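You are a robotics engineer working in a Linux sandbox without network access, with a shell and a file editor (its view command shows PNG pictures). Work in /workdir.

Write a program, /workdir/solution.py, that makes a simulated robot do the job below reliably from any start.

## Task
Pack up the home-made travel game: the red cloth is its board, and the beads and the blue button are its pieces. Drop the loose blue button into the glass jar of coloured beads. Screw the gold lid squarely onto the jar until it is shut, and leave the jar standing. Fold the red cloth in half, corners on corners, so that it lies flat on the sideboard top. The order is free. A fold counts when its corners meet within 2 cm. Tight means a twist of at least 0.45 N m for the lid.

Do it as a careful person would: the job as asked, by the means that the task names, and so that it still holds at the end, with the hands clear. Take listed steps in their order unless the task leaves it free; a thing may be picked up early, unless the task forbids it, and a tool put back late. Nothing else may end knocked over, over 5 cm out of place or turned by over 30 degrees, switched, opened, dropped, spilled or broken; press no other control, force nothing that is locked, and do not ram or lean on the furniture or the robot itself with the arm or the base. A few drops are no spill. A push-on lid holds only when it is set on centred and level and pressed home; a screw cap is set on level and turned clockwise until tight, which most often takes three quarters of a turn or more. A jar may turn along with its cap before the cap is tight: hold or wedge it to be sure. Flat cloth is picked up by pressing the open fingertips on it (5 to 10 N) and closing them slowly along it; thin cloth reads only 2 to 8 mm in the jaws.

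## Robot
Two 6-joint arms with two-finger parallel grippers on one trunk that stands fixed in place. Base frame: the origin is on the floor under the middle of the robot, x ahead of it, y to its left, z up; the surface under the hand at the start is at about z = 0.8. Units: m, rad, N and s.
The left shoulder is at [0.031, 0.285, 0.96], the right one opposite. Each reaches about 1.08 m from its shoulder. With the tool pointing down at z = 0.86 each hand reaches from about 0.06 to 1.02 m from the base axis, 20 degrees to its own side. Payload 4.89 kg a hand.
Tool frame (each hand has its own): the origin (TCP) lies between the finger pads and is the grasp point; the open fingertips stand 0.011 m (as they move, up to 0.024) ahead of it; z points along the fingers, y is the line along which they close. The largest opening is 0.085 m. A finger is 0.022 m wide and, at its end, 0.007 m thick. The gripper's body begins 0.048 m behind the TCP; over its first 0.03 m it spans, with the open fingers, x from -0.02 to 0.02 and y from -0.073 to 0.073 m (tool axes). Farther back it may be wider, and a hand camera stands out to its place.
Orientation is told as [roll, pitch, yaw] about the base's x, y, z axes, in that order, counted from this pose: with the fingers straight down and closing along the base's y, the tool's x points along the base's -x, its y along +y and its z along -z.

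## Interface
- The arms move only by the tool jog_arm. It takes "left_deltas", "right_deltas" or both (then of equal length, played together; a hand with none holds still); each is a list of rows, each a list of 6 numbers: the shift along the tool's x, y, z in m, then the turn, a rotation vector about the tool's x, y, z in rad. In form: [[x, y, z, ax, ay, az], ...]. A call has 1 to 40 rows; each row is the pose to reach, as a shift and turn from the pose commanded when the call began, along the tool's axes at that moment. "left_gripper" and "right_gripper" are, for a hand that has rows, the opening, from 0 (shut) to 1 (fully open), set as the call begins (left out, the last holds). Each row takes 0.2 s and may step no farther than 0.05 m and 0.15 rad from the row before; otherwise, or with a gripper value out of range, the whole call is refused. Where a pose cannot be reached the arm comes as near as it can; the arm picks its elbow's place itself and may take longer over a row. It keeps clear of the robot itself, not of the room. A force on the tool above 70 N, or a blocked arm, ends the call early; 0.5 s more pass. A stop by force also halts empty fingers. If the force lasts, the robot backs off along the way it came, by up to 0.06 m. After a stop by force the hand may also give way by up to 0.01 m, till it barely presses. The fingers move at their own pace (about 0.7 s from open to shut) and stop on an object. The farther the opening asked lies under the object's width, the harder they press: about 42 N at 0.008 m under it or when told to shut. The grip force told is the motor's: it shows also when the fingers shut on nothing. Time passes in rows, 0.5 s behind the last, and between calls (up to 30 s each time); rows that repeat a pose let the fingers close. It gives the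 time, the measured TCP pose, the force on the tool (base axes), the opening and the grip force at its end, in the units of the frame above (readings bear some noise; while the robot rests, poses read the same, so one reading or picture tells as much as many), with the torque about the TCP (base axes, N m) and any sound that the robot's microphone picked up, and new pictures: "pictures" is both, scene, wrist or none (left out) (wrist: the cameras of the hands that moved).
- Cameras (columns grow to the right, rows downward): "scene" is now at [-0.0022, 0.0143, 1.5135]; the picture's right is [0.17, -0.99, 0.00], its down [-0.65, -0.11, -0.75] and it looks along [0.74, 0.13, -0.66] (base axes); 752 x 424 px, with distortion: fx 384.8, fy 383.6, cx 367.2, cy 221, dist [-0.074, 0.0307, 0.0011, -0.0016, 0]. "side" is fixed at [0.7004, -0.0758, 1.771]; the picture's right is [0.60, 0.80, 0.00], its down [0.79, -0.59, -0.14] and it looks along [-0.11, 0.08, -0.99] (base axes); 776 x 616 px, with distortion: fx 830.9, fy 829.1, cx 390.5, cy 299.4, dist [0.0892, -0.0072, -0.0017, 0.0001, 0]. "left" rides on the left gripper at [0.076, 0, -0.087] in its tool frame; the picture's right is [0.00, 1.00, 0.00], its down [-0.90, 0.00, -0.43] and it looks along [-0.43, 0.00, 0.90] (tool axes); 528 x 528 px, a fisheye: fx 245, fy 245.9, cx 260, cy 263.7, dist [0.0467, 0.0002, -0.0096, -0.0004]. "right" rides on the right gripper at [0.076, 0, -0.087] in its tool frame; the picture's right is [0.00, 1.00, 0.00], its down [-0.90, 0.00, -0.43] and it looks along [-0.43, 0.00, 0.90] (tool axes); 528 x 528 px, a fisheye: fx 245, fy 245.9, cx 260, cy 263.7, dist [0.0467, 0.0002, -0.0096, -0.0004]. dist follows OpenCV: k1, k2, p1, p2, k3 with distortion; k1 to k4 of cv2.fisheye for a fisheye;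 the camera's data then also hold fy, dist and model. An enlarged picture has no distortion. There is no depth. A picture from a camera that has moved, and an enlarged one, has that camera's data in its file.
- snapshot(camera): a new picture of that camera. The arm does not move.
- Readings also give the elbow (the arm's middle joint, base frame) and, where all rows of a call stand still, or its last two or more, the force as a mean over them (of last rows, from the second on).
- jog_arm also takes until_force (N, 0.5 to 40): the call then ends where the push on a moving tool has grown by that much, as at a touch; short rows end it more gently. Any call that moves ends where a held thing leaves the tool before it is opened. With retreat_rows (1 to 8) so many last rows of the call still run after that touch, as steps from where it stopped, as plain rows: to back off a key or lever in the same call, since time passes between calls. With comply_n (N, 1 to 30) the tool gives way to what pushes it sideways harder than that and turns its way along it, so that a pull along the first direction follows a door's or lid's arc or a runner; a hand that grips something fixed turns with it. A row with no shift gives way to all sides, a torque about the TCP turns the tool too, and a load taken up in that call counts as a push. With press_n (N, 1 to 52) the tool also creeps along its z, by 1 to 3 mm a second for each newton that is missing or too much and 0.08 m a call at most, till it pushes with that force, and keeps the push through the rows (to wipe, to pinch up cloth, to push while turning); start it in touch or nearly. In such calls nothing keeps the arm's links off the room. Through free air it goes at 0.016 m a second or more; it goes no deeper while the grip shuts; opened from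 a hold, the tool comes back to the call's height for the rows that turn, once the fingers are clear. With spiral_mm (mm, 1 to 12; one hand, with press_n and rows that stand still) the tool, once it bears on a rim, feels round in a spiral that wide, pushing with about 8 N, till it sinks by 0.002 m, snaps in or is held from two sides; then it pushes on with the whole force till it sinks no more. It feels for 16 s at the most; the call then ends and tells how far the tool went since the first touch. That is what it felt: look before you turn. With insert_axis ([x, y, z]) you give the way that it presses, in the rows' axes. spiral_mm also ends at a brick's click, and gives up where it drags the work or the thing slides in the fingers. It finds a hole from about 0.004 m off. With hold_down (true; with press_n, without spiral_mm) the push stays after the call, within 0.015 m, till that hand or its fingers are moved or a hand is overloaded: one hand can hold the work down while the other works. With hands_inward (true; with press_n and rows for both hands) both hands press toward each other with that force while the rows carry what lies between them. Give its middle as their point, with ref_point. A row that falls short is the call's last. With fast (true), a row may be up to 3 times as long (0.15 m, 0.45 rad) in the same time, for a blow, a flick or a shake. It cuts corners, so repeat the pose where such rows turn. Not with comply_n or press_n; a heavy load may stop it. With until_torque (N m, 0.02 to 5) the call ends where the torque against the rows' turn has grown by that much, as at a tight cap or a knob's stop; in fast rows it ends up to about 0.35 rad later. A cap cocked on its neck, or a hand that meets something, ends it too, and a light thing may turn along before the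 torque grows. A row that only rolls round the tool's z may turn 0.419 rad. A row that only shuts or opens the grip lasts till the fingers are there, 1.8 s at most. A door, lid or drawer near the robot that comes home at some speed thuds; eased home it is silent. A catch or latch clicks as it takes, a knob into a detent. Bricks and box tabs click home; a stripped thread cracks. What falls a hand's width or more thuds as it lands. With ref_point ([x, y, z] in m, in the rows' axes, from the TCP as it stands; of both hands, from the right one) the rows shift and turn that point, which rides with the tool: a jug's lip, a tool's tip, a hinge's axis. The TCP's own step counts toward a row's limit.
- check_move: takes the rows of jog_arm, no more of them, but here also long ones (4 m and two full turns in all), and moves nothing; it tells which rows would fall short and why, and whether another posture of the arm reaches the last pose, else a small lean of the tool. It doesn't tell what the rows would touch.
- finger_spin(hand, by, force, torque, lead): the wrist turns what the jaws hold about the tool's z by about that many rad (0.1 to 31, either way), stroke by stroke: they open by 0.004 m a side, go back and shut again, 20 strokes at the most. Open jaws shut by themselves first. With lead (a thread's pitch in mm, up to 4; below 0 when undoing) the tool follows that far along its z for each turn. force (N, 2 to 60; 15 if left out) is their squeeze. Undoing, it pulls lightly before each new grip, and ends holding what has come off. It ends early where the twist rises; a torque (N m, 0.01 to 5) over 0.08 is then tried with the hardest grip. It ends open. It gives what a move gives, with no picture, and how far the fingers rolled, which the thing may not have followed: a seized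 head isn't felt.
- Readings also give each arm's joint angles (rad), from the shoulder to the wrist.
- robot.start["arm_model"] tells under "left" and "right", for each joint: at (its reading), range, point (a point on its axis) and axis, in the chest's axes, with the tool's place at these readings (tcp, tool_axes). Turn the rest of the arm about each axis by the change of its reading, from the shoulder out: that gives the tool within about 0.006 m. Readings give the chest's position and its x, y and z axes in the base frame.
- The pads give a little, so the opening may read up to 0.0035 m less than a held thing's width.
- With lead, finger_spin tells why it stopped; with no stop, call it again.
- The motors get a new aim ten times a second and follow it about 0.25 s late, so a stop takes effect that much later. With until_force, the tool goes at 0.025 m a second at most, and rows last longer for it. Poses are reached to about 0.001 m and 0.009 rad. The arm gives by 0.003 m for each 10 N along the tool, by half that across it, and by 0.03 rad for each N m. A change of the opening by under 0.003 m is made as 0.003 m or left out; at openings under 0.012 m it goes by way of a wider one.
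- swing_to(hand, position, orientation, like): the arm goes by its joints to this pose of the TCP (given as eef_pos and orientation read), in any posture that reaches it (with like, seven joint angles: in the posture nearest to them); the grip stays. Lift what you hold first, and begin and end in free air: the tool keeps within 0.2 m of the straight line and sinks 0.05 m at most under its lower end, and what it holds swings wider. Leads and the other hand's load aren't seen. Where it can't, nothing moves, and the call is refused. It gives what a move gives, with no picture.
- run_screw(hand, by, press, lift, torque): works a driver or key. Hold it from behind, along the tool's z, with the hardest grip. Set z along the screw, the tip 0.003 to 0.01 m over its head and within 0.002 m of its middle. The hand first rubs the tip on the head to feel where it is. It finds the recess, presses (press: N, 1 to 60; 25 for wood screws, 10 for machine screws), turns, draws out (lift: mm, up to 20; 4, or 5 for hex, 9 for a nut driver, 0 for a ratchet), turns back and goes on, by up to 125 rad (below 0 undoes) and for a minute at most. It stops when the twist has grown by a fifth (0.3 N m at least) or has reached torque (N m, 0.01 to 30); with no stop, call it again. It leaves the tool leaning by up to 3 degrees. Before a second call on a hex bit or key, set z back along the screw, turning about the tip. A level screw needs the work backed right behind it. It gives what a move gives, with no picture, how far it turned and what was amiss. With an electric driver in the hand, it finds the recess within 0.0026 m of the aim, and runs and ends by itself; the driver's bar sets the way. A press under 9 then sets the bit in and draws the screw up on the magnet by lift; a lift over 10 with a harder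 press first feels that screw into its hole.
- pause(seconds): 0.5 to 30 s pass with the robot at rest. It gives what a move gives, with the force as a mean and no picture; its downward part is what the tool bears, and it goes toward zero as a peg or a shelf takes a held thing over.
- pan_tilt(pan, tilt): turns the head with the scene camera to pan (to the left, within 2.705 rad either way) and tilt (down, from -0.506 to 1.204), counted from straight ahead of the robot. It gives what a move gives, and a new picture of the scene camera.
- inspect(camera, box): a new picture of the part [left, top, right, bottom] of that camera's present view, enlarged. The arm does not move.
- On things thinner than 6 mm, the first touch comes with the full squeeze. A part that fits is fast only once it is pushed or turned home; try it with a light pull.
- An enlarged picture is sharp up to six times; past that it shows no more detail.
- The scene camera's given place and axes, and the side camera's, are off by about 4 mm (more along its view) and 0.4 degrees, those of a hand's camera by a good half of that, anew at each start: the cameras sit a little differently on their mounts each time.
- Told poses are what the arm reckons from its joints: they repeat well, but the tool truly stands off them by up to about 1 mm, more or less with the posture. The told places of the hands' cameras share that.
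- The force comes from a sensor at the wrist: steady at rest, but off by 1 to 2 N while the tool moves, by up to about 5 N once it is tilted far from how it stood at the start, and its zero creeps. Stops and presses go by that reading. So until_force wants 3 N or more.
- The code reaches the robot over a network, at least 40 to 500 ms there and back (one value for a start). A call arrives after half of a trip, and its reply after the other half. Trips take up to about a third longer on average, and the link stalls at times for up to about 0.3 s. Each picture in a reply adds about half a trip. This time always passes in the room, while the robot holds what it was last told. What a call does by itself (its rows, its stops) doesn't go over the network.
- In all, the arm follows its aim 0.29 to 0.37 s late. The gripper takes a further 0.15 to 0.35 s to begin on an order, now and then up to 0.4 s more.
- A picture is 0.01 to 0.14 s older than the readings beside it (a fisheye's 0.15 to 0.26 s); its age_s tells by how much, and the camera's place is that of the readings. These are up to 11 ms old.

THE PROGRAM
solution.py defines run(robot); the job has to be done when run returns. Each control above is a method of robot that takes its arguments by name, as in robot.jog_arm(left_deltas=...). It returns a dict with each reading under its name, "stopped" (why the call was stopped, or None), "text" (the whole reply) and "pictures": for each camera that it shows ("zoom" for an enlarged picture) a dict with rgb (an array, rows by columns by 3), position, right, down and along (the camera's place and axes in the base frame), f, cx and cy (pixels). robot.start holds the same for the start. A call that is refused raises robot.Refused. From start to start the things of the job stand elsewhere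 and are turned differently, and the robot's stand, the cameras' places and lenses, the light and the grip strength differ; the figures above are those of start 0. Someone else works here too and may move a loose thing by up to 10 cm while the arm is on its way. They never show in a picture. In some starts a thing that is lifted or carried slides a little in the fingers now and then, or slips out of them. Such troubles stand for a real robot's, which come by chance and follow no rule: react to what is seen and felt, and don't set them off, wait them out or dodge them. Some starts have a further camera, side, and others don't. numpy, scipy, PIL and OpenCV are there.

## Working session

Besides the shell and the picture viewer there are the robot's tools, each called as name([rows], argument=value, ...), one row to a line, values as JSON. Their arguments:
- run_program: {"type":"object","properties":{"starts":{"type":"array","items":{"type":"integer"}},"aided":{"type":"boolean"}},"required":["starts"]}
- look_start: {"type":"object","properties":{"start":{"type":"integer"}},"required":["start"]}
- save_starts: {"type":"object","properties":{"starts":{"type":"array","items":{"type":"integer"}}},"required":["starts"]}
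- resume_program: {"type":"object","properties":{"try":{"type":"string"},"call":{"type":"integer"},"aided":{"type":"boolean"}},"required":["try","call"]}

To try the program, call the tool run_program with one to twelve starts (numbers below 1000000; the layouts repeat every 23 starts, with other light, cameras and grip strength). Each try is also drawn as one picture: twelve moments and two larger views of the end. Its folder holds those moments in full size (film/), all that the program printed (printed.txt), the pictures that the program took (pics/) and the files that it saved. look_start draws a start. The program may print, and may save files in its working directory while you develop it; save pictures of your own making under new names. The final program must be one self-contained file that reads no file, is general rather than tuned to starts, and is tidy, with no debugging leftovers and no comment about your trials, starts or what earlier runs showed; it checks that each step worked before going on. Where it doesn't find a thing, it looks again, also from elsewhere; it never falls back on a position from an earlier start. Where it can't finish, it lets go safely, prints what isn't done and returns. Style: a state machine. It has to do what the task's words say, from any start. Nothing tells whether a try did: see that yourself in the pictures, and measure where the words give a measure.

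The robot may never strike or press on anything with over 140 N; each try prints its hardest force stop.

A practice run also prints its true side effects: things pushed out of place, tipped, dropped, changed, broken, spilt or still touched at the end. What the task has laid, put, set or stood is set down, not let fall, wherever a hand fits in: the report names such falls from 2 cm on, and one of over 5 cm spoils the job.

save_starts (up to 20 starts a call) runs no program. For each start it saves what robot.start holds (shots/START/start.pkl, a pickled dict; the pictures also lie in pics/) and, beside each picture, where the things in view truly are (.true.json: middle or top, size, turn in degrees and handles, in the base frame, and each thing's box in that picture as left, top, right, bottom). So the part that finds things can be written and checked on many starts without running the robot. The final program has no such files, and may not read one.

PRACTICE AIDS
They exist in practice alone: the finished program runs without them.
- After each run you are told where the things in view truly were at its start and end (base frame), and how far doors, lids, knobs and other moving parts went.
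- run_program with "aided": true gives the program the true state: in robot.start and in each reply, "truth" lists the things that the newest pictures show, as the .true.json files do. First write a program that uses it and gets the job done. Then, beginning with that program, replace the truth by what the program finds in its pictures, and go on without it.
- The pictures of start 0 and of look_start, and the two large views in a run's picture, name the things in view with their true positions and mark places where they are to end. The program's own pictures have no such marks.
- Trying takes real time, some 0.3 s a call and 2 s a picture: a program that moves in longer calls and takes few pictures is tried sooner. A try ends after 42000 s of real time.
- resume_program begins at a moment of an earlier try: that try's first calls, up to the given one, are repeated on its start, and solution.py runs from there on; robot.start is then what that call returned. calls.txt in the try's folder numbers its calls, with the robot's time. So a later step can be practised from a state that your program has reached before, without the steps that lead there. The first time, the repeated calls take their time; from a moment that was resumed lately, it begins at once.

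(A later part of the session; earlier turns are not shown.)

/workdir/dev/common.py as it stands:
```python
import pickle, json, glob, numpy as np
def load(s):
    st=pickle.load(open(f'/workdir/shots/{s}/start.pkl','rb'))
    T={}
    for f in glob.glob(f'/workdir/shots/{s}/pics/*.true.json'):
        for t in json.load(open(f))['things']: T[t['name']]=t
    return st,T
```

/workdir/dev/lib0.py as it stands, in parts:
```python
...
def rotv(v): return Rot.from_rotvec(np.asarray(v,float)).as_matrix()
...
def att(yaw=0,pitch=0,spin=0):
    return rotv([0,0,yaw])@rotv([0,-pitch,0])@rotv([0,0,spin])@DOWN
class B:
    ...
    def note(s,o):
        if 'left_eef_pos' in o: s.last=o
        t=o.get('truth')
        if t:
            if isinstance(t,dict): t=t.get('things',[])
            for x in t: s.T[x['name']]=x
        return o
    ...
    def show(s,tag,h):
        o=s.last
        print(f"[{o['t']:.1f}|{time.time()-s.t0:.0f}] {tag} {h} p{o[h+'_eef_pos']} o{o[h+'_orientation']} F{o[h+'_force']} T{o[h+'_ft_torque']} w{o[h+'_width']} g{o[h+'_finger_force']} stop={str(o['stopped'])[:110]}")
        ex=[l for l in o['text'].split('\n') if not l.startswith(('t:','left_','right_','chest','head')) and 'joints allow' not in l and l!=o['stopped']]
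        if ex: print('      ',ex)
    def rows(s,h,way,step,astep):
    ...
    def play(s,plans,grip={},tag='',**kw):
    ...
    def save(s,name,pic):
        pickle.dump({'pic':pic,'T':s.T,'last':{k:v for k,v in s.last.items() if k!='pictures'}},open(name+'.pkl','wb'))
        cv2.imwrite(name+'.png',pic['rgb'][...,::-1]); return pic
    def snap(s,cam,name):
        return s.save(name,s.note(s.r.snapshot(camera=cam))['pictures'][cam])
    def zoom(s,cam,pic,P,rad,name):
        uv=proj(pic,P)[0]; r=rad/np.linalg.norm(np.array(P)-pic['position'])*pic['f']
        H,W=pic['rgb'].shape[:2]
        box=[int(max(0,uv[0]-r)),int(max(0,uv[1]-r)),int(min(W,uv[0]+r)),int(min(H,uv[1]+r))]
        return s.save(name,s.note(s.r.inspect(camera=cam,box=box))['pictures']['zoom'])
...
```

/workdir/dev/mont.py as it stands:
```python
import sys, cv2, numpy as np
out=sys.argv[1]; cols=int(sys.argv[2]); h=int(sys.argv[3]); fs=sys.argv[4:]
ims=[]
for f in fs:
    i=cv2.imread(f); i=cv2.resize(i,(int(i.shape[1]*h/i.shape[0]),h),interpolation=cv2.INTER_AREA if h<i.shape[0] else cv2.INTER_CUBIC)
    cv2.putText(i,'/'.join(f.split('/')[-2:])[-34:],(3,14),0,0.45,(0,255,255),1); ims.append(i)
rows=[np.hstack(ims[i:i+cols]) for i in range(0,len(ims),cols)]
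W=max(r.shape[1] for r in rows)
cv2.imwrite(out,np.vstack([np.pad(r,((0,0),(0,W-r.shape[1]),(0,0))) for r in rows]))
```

View /workdir/dev/m.png

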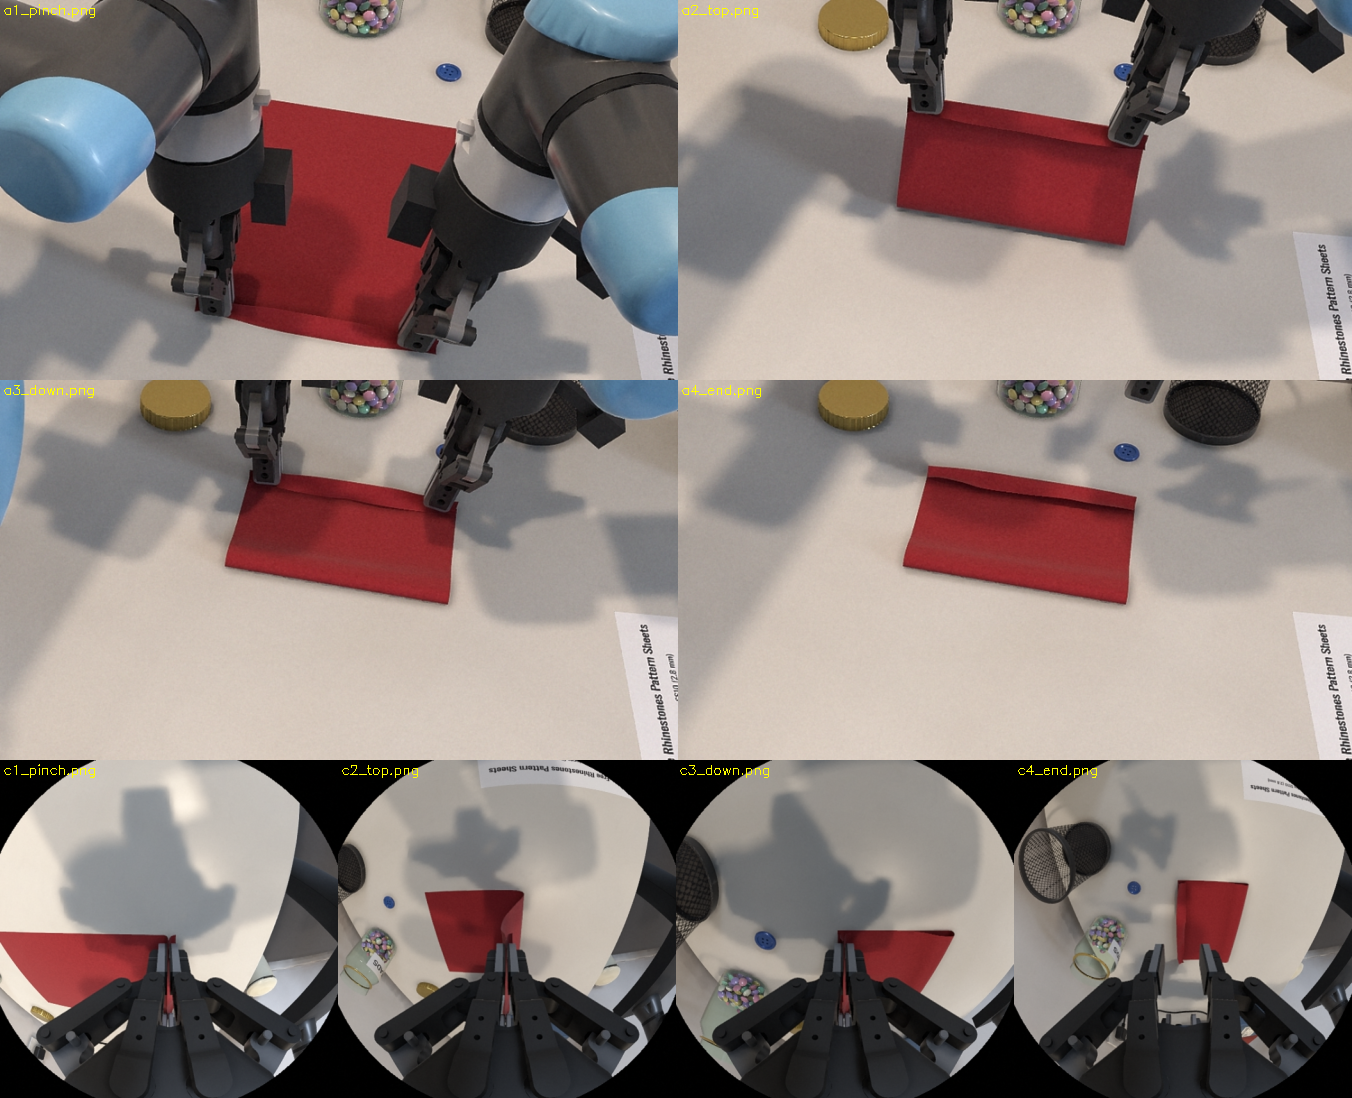

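View /workdir/dev/m1.png

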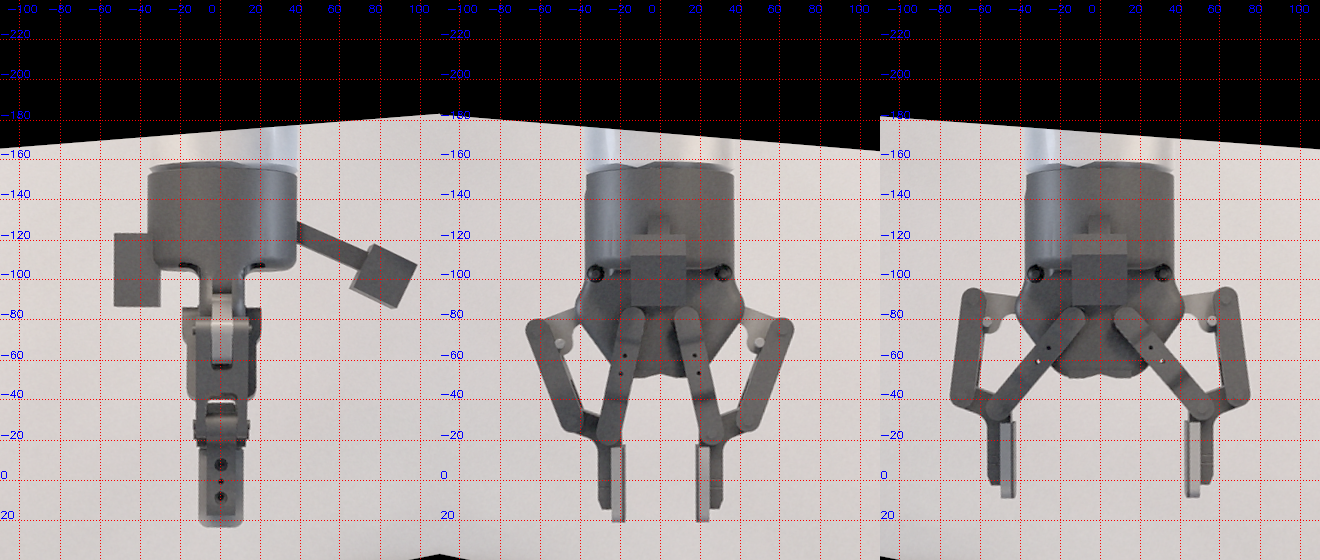

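```bash
cd /workdir/dev; python3 - <<'E'
from common import *
d={tuple(load(s)[0]['left_eef_pos']):s for s in range(32)}
open('ids.py','w').write('IDS='+repr(d)+'\ndef start_id(robot):\n    p=np.array(robot.start["left_eef_pos"]); return IDS[min(IDS,key=lambda k:np.linalg.norm(p-k))]\n')
E
cat > e4.py <<'E'
VAR={1:dict(dirn=1,lean=0,w=0.02,a=0.005,op=0.012),
     24:dict(dirn=-1,lean=0.8,w=0.02,a=0.005,op=0.02),
     13:dict(dirn=-1,lean=0.8,w=0.014,a=0.003,op=0.02),
     21:dict(dirn=-1,lean=0.8,w=0.03,a=-0.012,op=0.02),
     5:dict(dirn=-1,lean=0.0,w=0.016,a=0.003,op=0.012),
     28:dict(dirn=-1,lean=0.4,w=0.02,a=0.004,op=0.012)}
def run(robot):
    b=B(robot); T=b.T; sc=robot.start['pictures']['scene']; V=VAR[start_id(robot)]; print(V)
    Z=np.array([0,0,1.])
    C=np.array(T['red patch']['own_corners']); ctr=C.mean(0)
    near=(C[0]+C[3])/2; far=(C[1]+C[2])/2; L=np.linalg.norm(far-near); u=(far-near)/L; yaw=np.arctan2(u[1],u[0]); v=np.cross(Z,u)
    k=[0]; log=[]
    def look(tag):
        k[0]+=1
        b.zoom('scene',sc,ctr+Z*0.03,0.14,f'a{k[0]}_{tag}')
        t=T['red patch']; log.append((tag,t['own_corners'],t['top_z'],t['lies_open']))
    w,a=V['w'],V['a']; ins=0.013; u=u*V['dirn']
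    cr,cl=(C[0],C[3]) if V['dirn']>0 else (C[1],C[2])
    tip={'right':cr+u*(a+w/2)+v*ins,'left':cl+u*(a+w/2)-v*ins}
    R={'right':att(yaw+np.pi/2,0.1),'left':att(yaw-np.pi/2,0.05)}
    H=('left','right'); ax=np.cross(Z,u)
    def pose(h,d,lean):
        Q=rotv(ax*lean)@R[h]; return tip[h]+d-Q[:,2]*0.024,Q
    def both(ps,step=0.04,**kw):
        return b.play({h:b.rows(h,[pose(h,*x) for x in ps],step,0.13) for h in H},**kw)
    both([(Z*0.3,0)])
    both([(Z*0.008,0)],grip={h:w for h in H})
    o=b.note(robot.jog_arm(left_deltas=[[0]*6]*5,right_deltas=[[0]*6]*5,press_n=7)); [b.show('press',h) for h in H]
    o=b.note(robot.jog_arm(left_deltas=[[0]*6]*1,right_deltas=[[0]*6]*1,press_n=7,left_gripper=0,right_gripper=0)); [b.show('pinch',h) for h in H]
    look('pinch'); rp=b.snap('right','c1_pinch'); b.zoom('right',rp,b.pose('right')[0]+b.pose('right')[1][:,2]*0.03,0.04,'d1')
    box=[260-75,260-75,260+75,260+75]
    def close(n): b.save(n,b.note(robot.inspect(camera='right',box=box))['pictures']['zoom'])
    r=(L-2*(a+w))/2; z0=0.006
    arc=lambda t:(u*r*(1-np.cos(t))+Z*(z0+0.88*r*np.sin(t)),V['lean']*min(1,t/2.0))
    both([arc(t) for t in np.linspace(0.15,np.pi,16)])
    look('down'); close('d2')
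    end,ln=arc(np.pi); end=end+Z*V['op']/2*np.sin(ln)
    both([(end,ln)]*4,grip={h:V['op'] for h in H}); close('d3')
    both([(end+u*0.05,ln)],step=0.008); close('d4')
    both([(end+u*0.02+Z*0.12,0)])
    b.snap('right','c4_end'); close('d5')
    both([(end+u*0.02+Z*0.33,0)])
    look('end')
    print('\n'*3+' '*1500)
    for l in log: print(*l)
E
cat lib0.py ids.py e4.py > ../solution.py
```

```text
(no output)
```

run_program(starts=[1,24,13,21,5,28], aided=true)

```text
start 1: the program ran to its end; ended at 25 s after 19 calls; force stops 0; side effects: none; picture: runs/006_start1/film.png
truly, at the start (base frame, m): button middle [0.847, -0.107, 0.802], turned -113.0 degrees; bead jar middle [0.914, -0.029, 0.854], turned -109.0 degrees; red patch middle [0.67, -0.02, 0.8], its own corners [[0.539, -0.096, 0.8], [0.789, -0.114, 0.8], [0.801, 0.056, 0.8], [0.551, 0.073, 0.8]], 100% lying open; sideboard top top [0.72, 0.15, 0.8], turned -90.0 degrees; press dial middle [0.511, 0.29, 0.85], turned to 0.0 degrees (shut 0.0, open 270.0); heart pattern middle [0.585, -0.38, 0.8], its own corners [[0.475, -0.235, 0.8], [0.485, -0.532, 0.8], [0.695, -0.525, 0.8], [0.685, -0.228, 0.8]], 100% lying open; press power key middle [0.518, 0.355, 0.832], slid to -0.0 (shut 0.0, open 0.002); press platen middle [0.687, 0.57, 1.048], turned to 55.0 degrees (shut 0.0, open 55.0)
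truly, at the end (base frame, m): button middle [0.847, -0.107, 0.802], turned -113.0 degrees; bead jar middle [0.914, -0.029, 0.854], turned -109.0 degrees; red patch middle [0.766, -0.026, 0.802], its own corners [[0.781, -0.112, 0.807], [0.812, -0.118, 0.8], [0.836, 0.05, 0.8], [0.799, 0.055, 0.802]], 49% lying open; sideboard top top [0.72, 0.15, 0.8], turned -90.0 degrees; lid middle [0.87, 0.13, 0.807], turned -90.0 degrees; pen pot middle [0.91, -0.18, 0.849], turned -90.0 degrees; heat press plug middle [0.988, 0.28, 0.9], turned -90.0 degrees; small buttons drawer middle [0.901, -0.359, 0.885], slid to 0.0 (shut 0.0, open 0.09); pot lid middle [0.874, -0.347, 0.83], turned -90.0 degrees; heat press cord middle [0.858, 0.303, 0.813]; small stones drawer middle [0.901, -0.359, 0.822], slid to 0.0 (shut 0.0, open 0.09)
truly, parts that move: press dial turns from 0 (shut) to 270 (open) degrees: 0 at the start, 0 to 0 on the way, 0 at the end; press power key slides from 0 (shut) to 2 (open) mm: -0 at the start, -0 to -0 on the way, -0 at the end; press platen turns from 0 (shut) to 55 (open) degrees: 55 at the start, 55 to 55 on the way, 55 at the end; top sideboard drawer slides from 0 (shut) to 408 (open) mm: 0 at the start, 0 to 0 on the way, 0 at the end; small stones drawer slides from 0 (shut) to 90 (open) mm: 0 at the start, 0 to 0 on the way, 0 at the end; small buttons drawer slides from 0 (shut) to 90 (open) mm: 0 at the start, 0 to 0 on the way, 0 at the end; small spares drawer slides from 0 (shut) to 90 (open) mm: 0 at the start, 0 to 0 on the way, 0 at the end
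 p[0.7751, -0.1019, 0.9496] o[0.0, -0.096, 1.501] F[-0.2, 0.1, 0.0] T[-0.03, -0.02, -0.01] w0.0116 g0.0 stop=None
[24.9|87]  left p[0.7851, 0.0454, 1.1427] o[0.003, -0.054, -1.64] F[-0.6, -0.1, -0.5] T[0.02, -0.08, 0.0] w0.0116 g0.1 stop=None
       ['left hand out of reach, approached as far as the arm can: row 6 (row 6: joint 3 at its end (1 is at the shoulder); short by 0.018 m and 0.0 rad)']
[24.9|87]  right p[0.7747, -0.1018, 1.1595] o[0.0, -0.096, 1.501] F[0.3, 0.6, 0.2] T[-0.09, 0.04, 0.01] w0.0116 g0.1 stop=None
       ['left hand out of reach, approached as far as the arm can: row 6 (row 6: joint 3 at its end (1 is at the shoulder); short by 0.018 m and 0.0 rad)']



                                                                                                                                                                                                                                                                                                                                                                                                                                                                                                                                                                                                                                                                                                                                                                                                                                                                                                                                                                                                                                                                                                                                                                                                                                                                                                                                                                                                                                                                                                                                                            
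pinch [[0.549, -0.096, 0.8], [0.777, -0.116, 0.8], [0.792, 0.053, 0.8], [0.561, 0.072, 0.8]] 0.811 0.96
down [[0.748, -0.111, 0.801], [0.778, -0.115, 0.8], [0.792, 0.054, 0.8], [0.759, 0.057, 0.8]] 0.812 0.49
end [[0.781, -0.112, 0.807], [0.812, -0.118, 0.8], [0.836, 0.05, 0.8], [0.799, 0.055, 0.802]] 0.817 0.49

start 24: the program ran to its end; ended at 27 s after 19 calls; force stops 0; side effects: none; picture: runs/006_start24/film.png
truly, at the start (base frame, m): button middle [0.847, -0.107, 0.802], turned -113.0 degrees; bead jar middle [0.914, -0.029, 0.854], turned -109.0 degrees; red patch middle [0.67, -0.02, 0.8], its own corners [[0.539, -0.096, 0.8], [0.789, -0.114, 0.8], [0.801, 0.056, 0.8], [0.551, 0.073, 0.8]], 100% lying open; sideboard top top [0.72, 0.15, 0.8], turned -90.0 degrees; press platen middle [0.687, 0.57, 1.048], turned to 55.0 degrees (shut 0.0, open 55.0); press dial middle [0.511, 0.29, 0.85], turned to 0.0 degrees (shut 0.0, open 270.0); press power key middle [0.518, 0.355, 0.832], slid to -0.0 (shut 0.0, open 0.002); heart pattern middle [0.585, -0.38, 0.8], its own corners [[0.475, -0.235, 0.8], [0.485, -0.532, 0.8], [0.695, -0.525, 0.8], [0.685, -0.228, 0.8]], 100% lying open; heat press middle [0.673, 0.485, 0.867], turned -90.0 degrees; pen pot middle [0.91, -0.18, 0.849], turned -90.0 degrees; small buttons drawer middle [0.901, -0.359, 0.885], slid to 0.0 (shut 0.0, open 0.09); pot lid middle [0.874, -0.347, 0.83], turned -90.0 degrees; thread spool middle [0.87, -0.441, 0.892], turned -90.0 degrees
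truly, at the end (base frame, m): button middle [0.847, -0.107, 0.802], turned -113.0 degrees; bead jar middle [0.914, -0.029, 0.854], turned -109.0 degrees; red patch middle [0.561, -0.013, 0.803], its own corners [[0.498, -0.095, 0.8], [0.522, -0.094, 0.816], [0.531, 0.074, 0.815], [0.507, 0.075, 0.8]], 49% lying open; sideboard top top [0.72, 0.15, 0.8], turned -90.0 degrees; press dial middle [0.511, 0.29, 0.85], turned to 0.0 degrees (shut 0.0, open 270.0); press power key middle [0.518, 0.355, 0.832], slid to -0.0 (shut 0.0, open 0.002)
truly, parts that move: press platen turns from 0 (shut) to 55 (open) degrees: 55 at the start, 55 to 55 on the way, 55 at the end; press dial turns from 0 (shut) to 270 (open) degrees: 0 at the start, 0 to 0 on the way, 0 at the end; press power key slides from 0 (shut) to 2 (open) mm: -0 at the start, -0 to -0 on the way, -0 at the end; small buttons drawer slides from 0 (shut) to 90 (open) mm: 0 at the start, 0 to 0 on the way, 0 at the end; small stones drawer slides from 0 (shut) to 90 (open) mm: 0 at the start, 0 to 0 on the way, 0 at the end; small thread drawer slides from 0 (shut) to 90 (open) mm: 0 at the start, 0 to 0 on the way, 0 at the end; top sideboard drawer slides from 0 (shut) to 408 (open) mm: 0 at the start, 0 to 0 on the way, 0 at the end; middle sideboard drawer slides from 0 (shut) to 408 (open) mm: 0 at the start, 0 to 0 on the way, 0 at the end
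0196 g0.1 stop=None
[21.9|97]  right p[0.5089, -0.0841, 0.8299] o[-0.798, -0.07, 1.573] F[-2.2, 1.3, -1.9] T[-0.09, -0.43, -0.05] w0.0196 g0.0 stop=None
[24.1|106]  left p[0.5654, 0.0607, 0.9573] o[-0.002, -0.047, -1.642] F[0.1, -0.2, -0.5] T[0.03, 0.0, -0.01] w0.0196 g0.0 stop=None
[24.1|106]  right p[0.5537, -0.0863, 0.9573] o[-0.007, -0.096, 1.504] F[0.0, 0.5, -0.5] T[-0.04, -0.03, -0.01] w0.0196 g0.1 stop=None
[26.5|109]  left p[0.5655, 0.0619, 1.1669] o[0.002, -0.054, -1.642] F[0.0, -0.5, 0.0] T[0.07, -0.02, -0.02] w0.0196 g0.0 stop=None
[26.5|109]  right p[0.5552, -0.0864, 1.1668] o[0.005, -0.103, 1.502] F[0.5, 0.2, -0.4] T[-0.01, 0.05, -0.01] w0.0196 g0.1 stop=None



                                                                                                                                                                                                                                                                                                                                                                                                                                                                                                                                                                                                                                                                                                                                                                                                                                                                                                                                                                                                                                                                                                                                                                                                                                                                                                                                                                                                                                                                                                                                                            
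pinch [[0.549, -0.097, 0.8], [0.78, -0.113, 0.8], [0.791, 0.056, 0.8], [0.561, 0.072, 0.8]] 0.812 0.97
down [[0.551, -0.097, 0.8], [0.58, -0.098, 0.807], [0.591, 0.071, 0.807], [0.562, 0.072, 0.8]] 0.812 0.49
end [[0.498, -0.095, 0.8], [0.522, -0.094, 0.816], [0.531, 0.074, 0.815], [0.507, 0.075, 0.8]] 0.816 0.49

start 13: the program ran to its end; ended at 27 s after 19 calls; force stops 0; side effects: none; picture: runs/006_start13/film.png
truly, at the start (base frame, m): button middle [0.747, -0.391, 0.802], turned -134.0 degrees; bead jar middle [0.893, -0.081, 0.854], turned 81.0 degrees; red patch middle [0.67, -0.02, 0.8], its own corners [[0.539, -0.096, 0.8], [0.789, -0.114, 0.8], [0.801, 0.056, 0.8], [0.551, 0.073, 0.8]], 100% lying open; sideboard top top [0.72, 0.15, 0.8], turned -90.0 degrees; heart pattern middle [0.585, -0.38, 0.8], its own corners [[0.475, -0.235, 0.8], [0.485, -0.532, 0.8], [0.695, -0.525, 0.8], [0.685, -0.228, 0.8]], 100% lying open; press dial middle [0.511, 0.29, 0.85], turned to 0.0 degrees (shut 0.0, open 270.0); press power key middle [0.518, 0.355, 0.832], slid to -0.0 (shut 0.0, open 0.002); thread spool middle [0.87, -0.441, 0.892], turned -90.0 degrees; small buttons drawer middle [0.901, -0.359, 0.885], slid to 0.0 (shut 0.0, open 0.09); press platen middle [0.687, 0.57, 1.048], turned to 55.0 degrees (shut 0.0, open 55.0)
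truly, at the end (base frame, m): button middle [0.747, -0.391, 0.802], turned -134.0 degrees; bead jar middle [0.893, -0.081, 0.854], turned 81.0 degrees; red patch middle [0.56, -0.016, 0.802], its own corners [[0.498, -0.092, 0.8], [0.505, -0.094, 0.808], [0.523, 0.074, 0.81], [0.514, 0.075, 0.8]], 49% lying open; sideboard top top [0.72, 0.15, 0.8], turned -90.0 degrees; press dial middle [0.511, 0.29, 0.85], turned to 0.0 degrees (shut 0.0, open 270.0); press power key middle [0.518, 0.355, 0.832], slid to -0.0 (shut 0.0, open 0.002)
truly, parts that move: press dial turns from 0 (shut) to 270 (open) degrees: 0 at the start, 0 to 0 on the way, 0 at the end; press power key slides from 0 (shut) to 2 (open) mm: -0 at the start, -0 to -0 on the way, -0 at the end; small buttons drawer slides from 0 (shut) to 90 (open) mm: 0 at the start, 0 to 0 on the way, 0 at the end; press platen turns from 0 (shut) to 55 (open) degrees: 55 at the start, 55 to 55 on the way, 55 at the end; small stones drawer slides from 0 (shut) to 90 (open) mm: 0 at the start, 0 to 0 on the way, 0 at the end; small thread drawer slides from 0 (shut) to 90 (open) mm: 0 at the start, 0 to 0 on the way, 0 at the end; top sideboard drawer slides from 0 (shut) to 408 (open) mm: 0 at the start, 0 to 0 on the way, 0 at the end; middle sideboard drawer slides from 0 (shut) to 408 (open) mm: 0 at the start, 0 to 0 on the way, 0 at the end
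0.08, 0.37, -0.1] w0.02 g0.2 stop=None
[22.5|94]  right p[0.4961, -0.0832, 0.8294] o[-0.797, -0.066, 1.578] F[1.2, -1.5, -0.1] T[0.14, -0.07, 0.14] w0.0196 g0.0 stop=None
[24.9|101]  left p[0.5538, 0.0617, 0.9568] o[-0.002, -0.05, -1.641] F[-0.4, -0.2, -0.5] T[0.02, -0.05, 0.0] w0.02 g0.0 stop=None
[24.9|101]  right p[0.5436, -0.087, 0.957] o[-0.005, -0.101, 1.501] F[0.3, -0.5, -0.1] T[0.06, 0.05, 0.0] w0.0196 g0.1 stop=None
[27.2|104]  left p[0.5542, 0.0616, 1.1668] o[0.0, -0.05, -1.641] F[-0.3, 0.0, 0.1] T[0.0, -0.04, 0.0] w0.02 g0.0 stop=None
[27.2|104]  right p[0.5441, -0.0866, 1.1671] o[0.0, -0.101, 1.501] F[-0.9, 0.0, 0.0] T[0.0, -0.13, -0.02] w0.0196 g0.1 stop=None



                                                                                                                                                                                                                                                                                                                                                                                                                                                                                                                                                                                                                                                                                                                                                                                                                                                                                                                                                                                                                                                                                                                                                                                                                                                                                                                                                                                                                                                                                                                                                            
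pinch [[0.546, -0.097, 0.8], [0.783, -0.113, 0.8], [0.792, 0.056, 0.8], [0.558, 0.073, 0.8]] 0.807 0.99
down [[0.55, -0.096, 0.8], [0.564, -0.096, 0.805], [0.575, 0.073, 0.805], [0.565, 0.073, 0.8]] 0.812 0.49
end [[0.498, -0.092, 0.8], [0.505, -0.094, 0.808], [0.523, 0.074, 0.81], [0.514, 0.075, 0.8]] 0.813 0.49

start 21: the program ran to its end; ended at 24 s after 19 calls; force stops 0; side effects: none; picture: runs/006_start21/film.png
truly, at the start (base frame, m): button middle [0.734, -0.246, 0.802], turned 80.0 degrees; bead jar middle [0.912, 0.01, 0.854], turned -132.0 degrees; red patch middle [0.67, 0.03, 0.8], its own corners [[0.539, -0.046, 0.8], [0.789, -0.064, 0.8], [0.801, 0.106, 0.8], [0.551, 0.123, 0.8]], 100% lying open; sideboard top top [0.72, 0.2, 0.8], turned -90.0 degrees; press dial middle [0.511, 0.34, 0.85], turned to 0.0 degrees (shut 0.0, open 270.0); press power key middle [0.518, 0.405, 0.832], slid to -0.0 (shut 0.0, open 0.002); heart pattern middle [0.585, -0.33, 0.8], its own corners [[0.475, -0.185, 0.8], [0.485, -0.482, 0.8], [0.695, -0.475, 0.8], [0.685, -0.178, 0.8]], 100% lying open
truly, at the end (base frame, m): button middle [0.734, -0.246, 0.802], turned 80.0 degrees; bead jar middle [0.912, 0.01, 0.854], turned -132.0 degrees; red patch middle [0.567, 0.036, 0.803], its own corners [[0.5, -0.043, 0.8], [0.516, -0.042, 0.814], [0.533, 0.125, 0.813], [0.517, 0.125, 0.8]], 49% lying open; sideboard top top [0.72, 0.2, 0.8], turned -90.0 degrees; press dial middle [0.511, 0.34, 0.85], turned to 0.0 degrees (shut 0.0, open 270.0); press power key middle [0.518, 0.405, 0.832], slid to -0.0 (shut 0.0, open 0.002)
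truly, parts that move: press dial turns from 0 (shut) to 270 (open) degrees: 0 at the start, 0 to 0 on the way, 0 at the end; press power key slides from 0 (shut) to 2 (open) mm: -0 at the start, -0 to -0 on the way, -0 at the end; small buttons drawer slides from 0 (shut) to 90 (open) mm: 0 at the start, 0 to 0 on the way, 0 at the end; small stones drawer slides from 0 (shut) to 90 (open) mm: 0 at the start, 0 to 0 on the way, 0 at the end; small thread drawer slides from 0 (shut) to 90 (open) mm: 0 at the start, 0 to 0 on the way, 0 at the end; top sideboard drawer slides from 0 (shut) to 408 (open) mm: 0 at the start, 0 to 0 on the way, 0 at the end; small spares drawer slides from 0 (shut) to 90 (open) mm: 0 at the start, 0 to 0 on the way, 0 at the end; middle sideboard drawer slides from 0 (shut) to 408 (open) mm: 0 at the start, 0 to 0 on the way, 0 at the end
.11, 0.1] w0.0196 g0.0 stop=None
[18.8|79]  right p[0.5052, -0.0333, 0.8293] o[-0.799, -0.072, 1.572] F[1.4, -0.9, -0.3] T[0.09, 0.05, 0.09] w0.0196 g0.1 stop=None
[21.3|89]  left p[0.5626, 0.1112, 0.9573] o[0.002, -0.049, -1.641] F[-0.1, -0.4, -0.5] T[0.06, -0.01, 0.0] w0.0196 g0.1 stop=None
[21.3|89]  right p[0.5525, -0.0365, 0.9574] o[-0.007, -0.098, 1.499] F[-0.5, 0.0, -0.2] T[0.0, -0.07, -0.02] w0.0196 g0.2 stop=None
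[23.9|92]  left p[0.5629, 0.1111, 1.1667] o[0.004, -0.051, -1.641] F[0.3, 0.1, -0.4] T[-0.04, 0.05, 0.0] w0.0196 g0.0 stop=None
[23.9|92]  right p[0.5527, -0.0363, 1.1669] o[0.0, -0.098, 1.508] F[-0.3, 0.0, -0.3] T[0.0, -0.04, 0.0] w0.0196 g0.1 stop=None



                                                                                                                                                                                                                                                                                                                                                                                                                                                                                                                                                                                                                                                                                                                                                                                                                                                                                                                                                                                                                                                                                                                                                                                                                                                                                                                                                                                                                                                                                                                                                            
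pinch [[0.554, -0.047, 0.8], [0.786, -0.063, 0.8], [0.799, 0.106, 0.8], [0.566, 0.123, 0.8]] 0.808 0.98
down [[0.556, -0.048, 0.8], [0.572, -0.049, 0.806], [0.584, 0.122, 0.806], [0.568, 0.121, 0.8]] 0.812 0.49
end [[0.5, -0.043, 0.8], [0.516, -0.042, 0.814], [0.533, 0.125, 0.813], [0.517, 0.125, 0.8]] 0.814 0.49

start 5: the program ran to its end; ended at 25 s after 19 calls; force stops 0; side effects: none; picture: runs/006_start5/film.png
truly, at the start (base frame, m): button middle [0.83, -0.186, 0.802], turned 92.0 degrees; bead jar middle [1.002, 0.183, 0.854], turned -95.0 degrees; red patch middle [0.72, -0.02, 0.8], its own corners [[0.589, -0.096, 0.8], [0.839, -0.114, 0.8], [0.851, 0.056, 0.8], [0.601, 0.074, 0.8]], 100% lying open; sideboard top top [0.77, 0.15, 0.8], turned -90.0 degrees; press dial middle [0.561, 0.29, 0.85], turned to 0.0 degrees (shut 0.0, open 270.0); press power key middle [0.568, 0.355, 0.832], slid to -0.0 (shut 0.0, open 0.002); heart pattern middle [0.635, -0.38, 0.8], its own corners [[0.525, -0.235, 0.8], [0.535, -0.532, 0.8], [0.745, -0.525, 0.8], [0.735, -0.228, 0.8]], 100% lying open; press platen middle [0.737, 0.57, 1.048], turned to 55.0 degrees (shut 0.0, open 55.0); heat press middle [0.722, 0.485, 0.867], turned -90.0 degrees
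truly, at the end (base frame, m): button middle [0.83, -0.186, 0.802], turned 92.0 degrees; bead jar middle [1.002, 0.183, 0.854], turned -95.0 degrees; red patch middle [0.644, -0.003, 0.802], its own corners [[0.602, -0.097, 0.8], [0.619, -0.092, 0.805], [0.589, 0.073, 0.81], [0.572, 0.071, 0.8]], 49% lying open; sideboard top top [0.77, 0.15, 0.8], turned -90.0 degrees; press dial middle [0.561, 0.29, 0.85], turned to 0.0 degrees (shut 0.0, open 270.0); press power key middle [0.568, 0.355, 0.832], slid to -0.0 (shut 0.0, open 0.002)
truly, parts that move: press dial turns from 0 (shut) to 270 (open) degrees: 0 at the start, 0 to 0 on the way, 0 at the end; press power key slides from 0 (shut) to 2 (open) mm: -0 at the start, -0 to -0 on the way, -0 at the end; press platen turns from 0 (shut) to 55 (open) degrees: 55 at the start, 55 to 55 on the way, 55 at the end; small buttons drawer slides from 0 (shut) to 90 (open) mm: 0 at the start, 0 to 0 on the way, 0 at the end; small stones drawer slides from 0 (shut) to 90 (open) mm: 0 at the start, 0 to 0 on the way, 0 at the end; small thread drawer slides from 0 (shut) to 90 (open) mm: 0 at the start, 0 to 0 on the way, 0 at the end; top sideboard drawer slides from 0 (shut) to 408 (open) mm: 0 at the start, 0 to 0 on the way, 0 at the end; small spares drawer slides from 0 (shut) to 90 (open) mm: 0 at the start, 0 to 0 on the way, 0 at the end
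01] w0.0115 g0.1 stop=None
[21.4|102]  right p[0.5674, -0.0841, 0.8302] o[0.002, -0.103, 1.501] F[1.0, 0.5, -0.1] T[-0.08, 0.13, 0.03] w0.0122 g0.2 stop=None
[23.1|108]  left p[0.6066, 0.0622, 0.9498] o[-0.002, -0.051, -1.641] F[0.4, 0.0, 0.3] T[0.0, 0.06, -0.01] w0.0115 g0.1 stop=None
[23.1|108]  right p[0.5965, -0.0864, 0.9498] o[0.002, -0.103, 1.501] F[0.5, 0.3, -0.5] T[-0.04, 0.06, 0.0] w0.0122 g0.1 stop=None
[25.2|111]  left p[0.6072, 0.0622, 1.1597] o[0.002, -0.051, -1.648] F[-0.1, 0.3, -0.5] T[-0.04, -0.01, 0.01] w0.0115 g0.0 stop=None
[25.2|111]  right p[0.5954, -0.0845, 1.1596] o[-0.003, -0.096, 1.501] F[0.9, 0.3, -0.7] T[-0.05, 0.12, 0.02] w0.0122 g0.0 stop=None



                                                                                                                                                                                                                                                                                                                                                                                                                                                                                                                                                                                                                                                                                                                                                                                                                                                                                                                                                                                                                                                                                                                                                                                                                                                                                                                                                                                                                                                                                                                                                            
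pinch [[0.598, -0.099, 0.8], [0.832, -0.112, 0.8], [0.84, 0.056, 0.8], [0.608, 0.071, 0.8]] 0.808 0.99
down [[0.598, -0.098, 0.8], [0.618, -0.098, 0.801], [0.627, 0.071, 0.802], [0.611, 0.072, 0.8]] 0.812 0.49
end [[0.602, -0.097, 0.8], [0.619, -0.092, 0.805], [0.589, 0.073, 0.81], [0.572, 0.071, 0.8]] 0.814 0.49

start 28: the program ran to its end; ended at 35 s after 19 calls; force stops 0; side effects: none; picture: runs/006_start28/film.png
truly, at the start (base frame, m): button middle [0.83, -0.186, 0.802], turned 92.0 degrees; bead jar middle [1.002, 0.183, 0.854], turned -95.0 degrees; red patch middle [0.72, -0.02, 0.8], its own corners [[0.589, -0.096, 0.8], [0.839, -0.114, 0.8], [0.851, 0.056, 0.8], [0.601, 0.073, 0.8]], 100% lying open; sideboard top top [0.77, 0.15, 0.8], turned -90.0 degrees; press dial middle [0.561, 0.29, 0.85], turned to 0.0 degrees (shut 0.0, open 270.0); press power key middle [0.568, 0.355, 0.832], slid to -0.0 (shut 0.0, open 0.002); press platen middle [0.737, 0.57, 1.048], turned to 55.0 degrees (shut 0.0, open 55.0); heat press middle [0.723, 0.485, 0.867], turned -90.0 degrees; heart pattern middle [0.635, -0.38, 0.8], its own corners [[0.525, -0.235, 0.8], [0.535, -0.532, 0.8], [0.745, -0.525, 0.8], [0.735, -0.228, 0.8]], 100% lying open
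truly, at the end (base frame, m): button middle [0.83, -0.186, 0.802], turned 92.0 degrees; bead jar middle [1.002, 0.183, 0.854], turned -95.0 degrees; red patch middle [0.617, -0.013, 0.803], its own corners [[0.554, -0.095, 0.8], [0.58, -0.09, 0.816], [0.591, 0.073, 0.813], [0.565, 0.075, 0.8]], 49% lying open; sideboard top top [0.77, 0.15, 0.8], turned -90.0 degrees; press dial middle [0.561, 0.29, 0.85], turned to 0.0 degrees (shut 0.0, open 270.0); press power key middle [0.568, 0.355, 0.832], slid to -0.0 (shut 0.0, open 0.002)
truly, parts that move: press dial turns from 0 (shut) to 270 (open) degrees: 0 at the start, 0 to 0 on the way, 0 at the end; press power key slides from 0 (shut) to 2 (open) mm: -0 at the start, -0 to -0 on the way, -0 at the end; press platen turns from 0 (shut) to 55 (open) degrees: 55 at the start, 55 to 55 on the way, 55 at the end; small buttons drawer slides from 0 (shut) to 90 (open) mm: 0 at the start, 0 to 0 on the way, 0 at the end; small stones drawer slides from 0 (shut) to 90 (open) mm: 0 at the start, 0 to 0 on the way, 0 at the end; small thread drawer slides from 0 (shut) to 90 (open) mm: 0 at the start, 0 to 0 on the way, 0 at the end; top sideboard drawer slides from 0 (shut) to 408 (open) mm: 0 at the start, 0 to 0 on the way, 0 at the end; small spares drawer slides from 0 (shut) to 90 (open) mm: 0 at the start, 0 to 0 on the way, 0 at the end
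5, -0.09] w0.0117 g0.0 stop=None
[27.7|125]  right p[0.5638, -0.0836, 0.8298] o[-0.398, -0.092, 1.534] F[-3.3, 0.8, 2.3] T[-0.11, -0.32, -0.05] w0.0117 g0.1 stop=None
[30.3|134]  left p[0.6134, 0.0608, 0.9524] o[0.0, -0.048, -1.639] F[0.3, 0.4, 0.7] T[-0.05, 0.03, -0.01] w0.0117 g0.0 stop=None
[30.3|134]  right p[0.6032, -0.087, 0.9527] o[-0.007, -0.101, 1.497] F[-0.3, -0.2, -0.1] T[0.03, -0.04, 0.0] w0.0117 g0.1 stop=None
[34.1|138]  left p[0.6145, 0.0604, 1.1618] o[0.002, -0.048, -1.639] F[0.5, 0.6, 0.3] T[-0.08, 0.05, 0.0] w0.0117 g0.2 stop=None
[34.1|138]  right p[0.605, -0.0875, 1.1616] o[0.0, -0.103, 1.505] F[0.1, 0.2, -0.5] T[-0.03, 0.01, -0.01] w0.0117 g0.1 stop=None



                                                                                                                                                                                                                                                                                                                                                                                                                                                                                                                                                                                                                                                                                                                                                                                                                                                                                                                                                                                                                                                                                                                                                                                                                                                                                                                                                                                                                                                                                                                                                            
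pinch [[0.598, -0.096, 0.8], [0.829, -0.112, 0.8], [0.84, 0.056, 0.8], [0.611, 0.074, 0.8]] 0.81 0.96
down [[0.604, -0.099, 0.8], [0.629, -0.098, 0.802], [0.636, 0.071, 0.803], [0.612, 0.071, 0.8]] 0.81 0.49
end [[0.554, -0.095, 0.8], [0.58, -0.09, 0.816], [0.591, 0.073, 0.813], [0.565, 0.075, 0.8]] 0.818 0.49
```

```bash
cd /workdir/runs; python3 /workdir/dev/mont.py /workdir/dev/m.png 5 260 $(for s in 1 24 13 21; do ls 006_start$s/d[2-5].png 006_start$s/a3_end.png | sort -t/ -k2 | awk 'NR>1{print} NR==1{f=$0} END{print f}'; done); grep -h -E "pinch (l|r)" 006*/printed.txt | cut -c1-150
```

```text
[9.6|25] pinch left p[0.565, 0.0595, 0.8246] o[0.004, -0.049, -1.633] F[-1.9, -1.0, 8.0] T[-0.02, -0.13, 0.01] w0.0016 g40.7 stop=None
[9.6|25] pinch right p[0.5563, -0.0853, 0.8252] o[-0.007, -0.098, 1.503] F[-1.1, -0.1, 7.4] T[-0.1, 0.02, 0.0] w0.0016 g41.2 stop=None
[13.6|46] pinch left p[0.7905, 0.0437, 0.825] o[0.007, -0.049, -1.641] F[-1.9, 0.0, 7.7] T[0.12, -0.03, 0.02] w0.0012 g27.5 stop=None
[13.6|46] pinch right p[0.7809, -0.1029, 0.8255] o[-0.004, -0.092, 1.508] F[-1.5, -1.1, 7.0] T[0.06, -0.09, 0.01] w0.002 g3.6 stop=None
[9.3|25] pinch left p[0.7981, 0.094, 0.8249] o[0.005, -0.049, -1.636] F[-0.9, 0.5, 7.1] T[0.02, 0.08, 0.0] w0.0016 g26.9 stop=None
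[9.3|25] pinch right p[0.787, -0.0518, 0.8253] o[0.002, -0.096, 1.501] F[-1.0, -0.1, 6.0] T[-0.09, 0.04, -0.01] w0.0016 g26.6 stop=None
[13.4|50] pinch left p[0.7854, 0.0444, 0.8251] o[0.0, -0.05, -1.634] F[-1.0, 0.7, 7.6] T[0.04, -0.04, 0.01] w0.002 g4.0 stop=None
[13.4|50] pinch right p[0.7748, -0.1018, 0.825] o[-0.003, -0.098, 1.503] F[-1.0, -0.3, 6.9] T[-0.06, 0.09, -0.01] w0.0015 g5.4 stop=None
[14.6|51] pinch left p[0.8364, 0.0441, 0.8259] o[0.007, -0.046, -1.642] F[-0.5, 1.5, 7.2] T[0.0, 0.1, 0.0] w0.0016 g24.0 stop=None
[14.6|51] pinch right p[0.8251, -0.1005, 0.8267] o[0.003, -0.103, 1.499] F[-0.7, -0.3, 6.3] T[-0.06, 0.08, 0.01] w0.0016 g5.3 stop=None
[13.1|56] pinch left p[0.8392, 0.0454, 0.8254] o[0.003, -0.042, -1.641] F[-0.5, 0.7, 5.8] T[0.02, 0.04, 0.01] w0.0014 g8.1 stop=None
[13.1|56] pinch right p[0.8287, -0.1013, 0.8259] o[-0.002, -0.101, 1.501] F[1.7, -0.3, 8.0] T[-0.1, 0.1, 0.03] w0.0004 g33.8 stop=None
```

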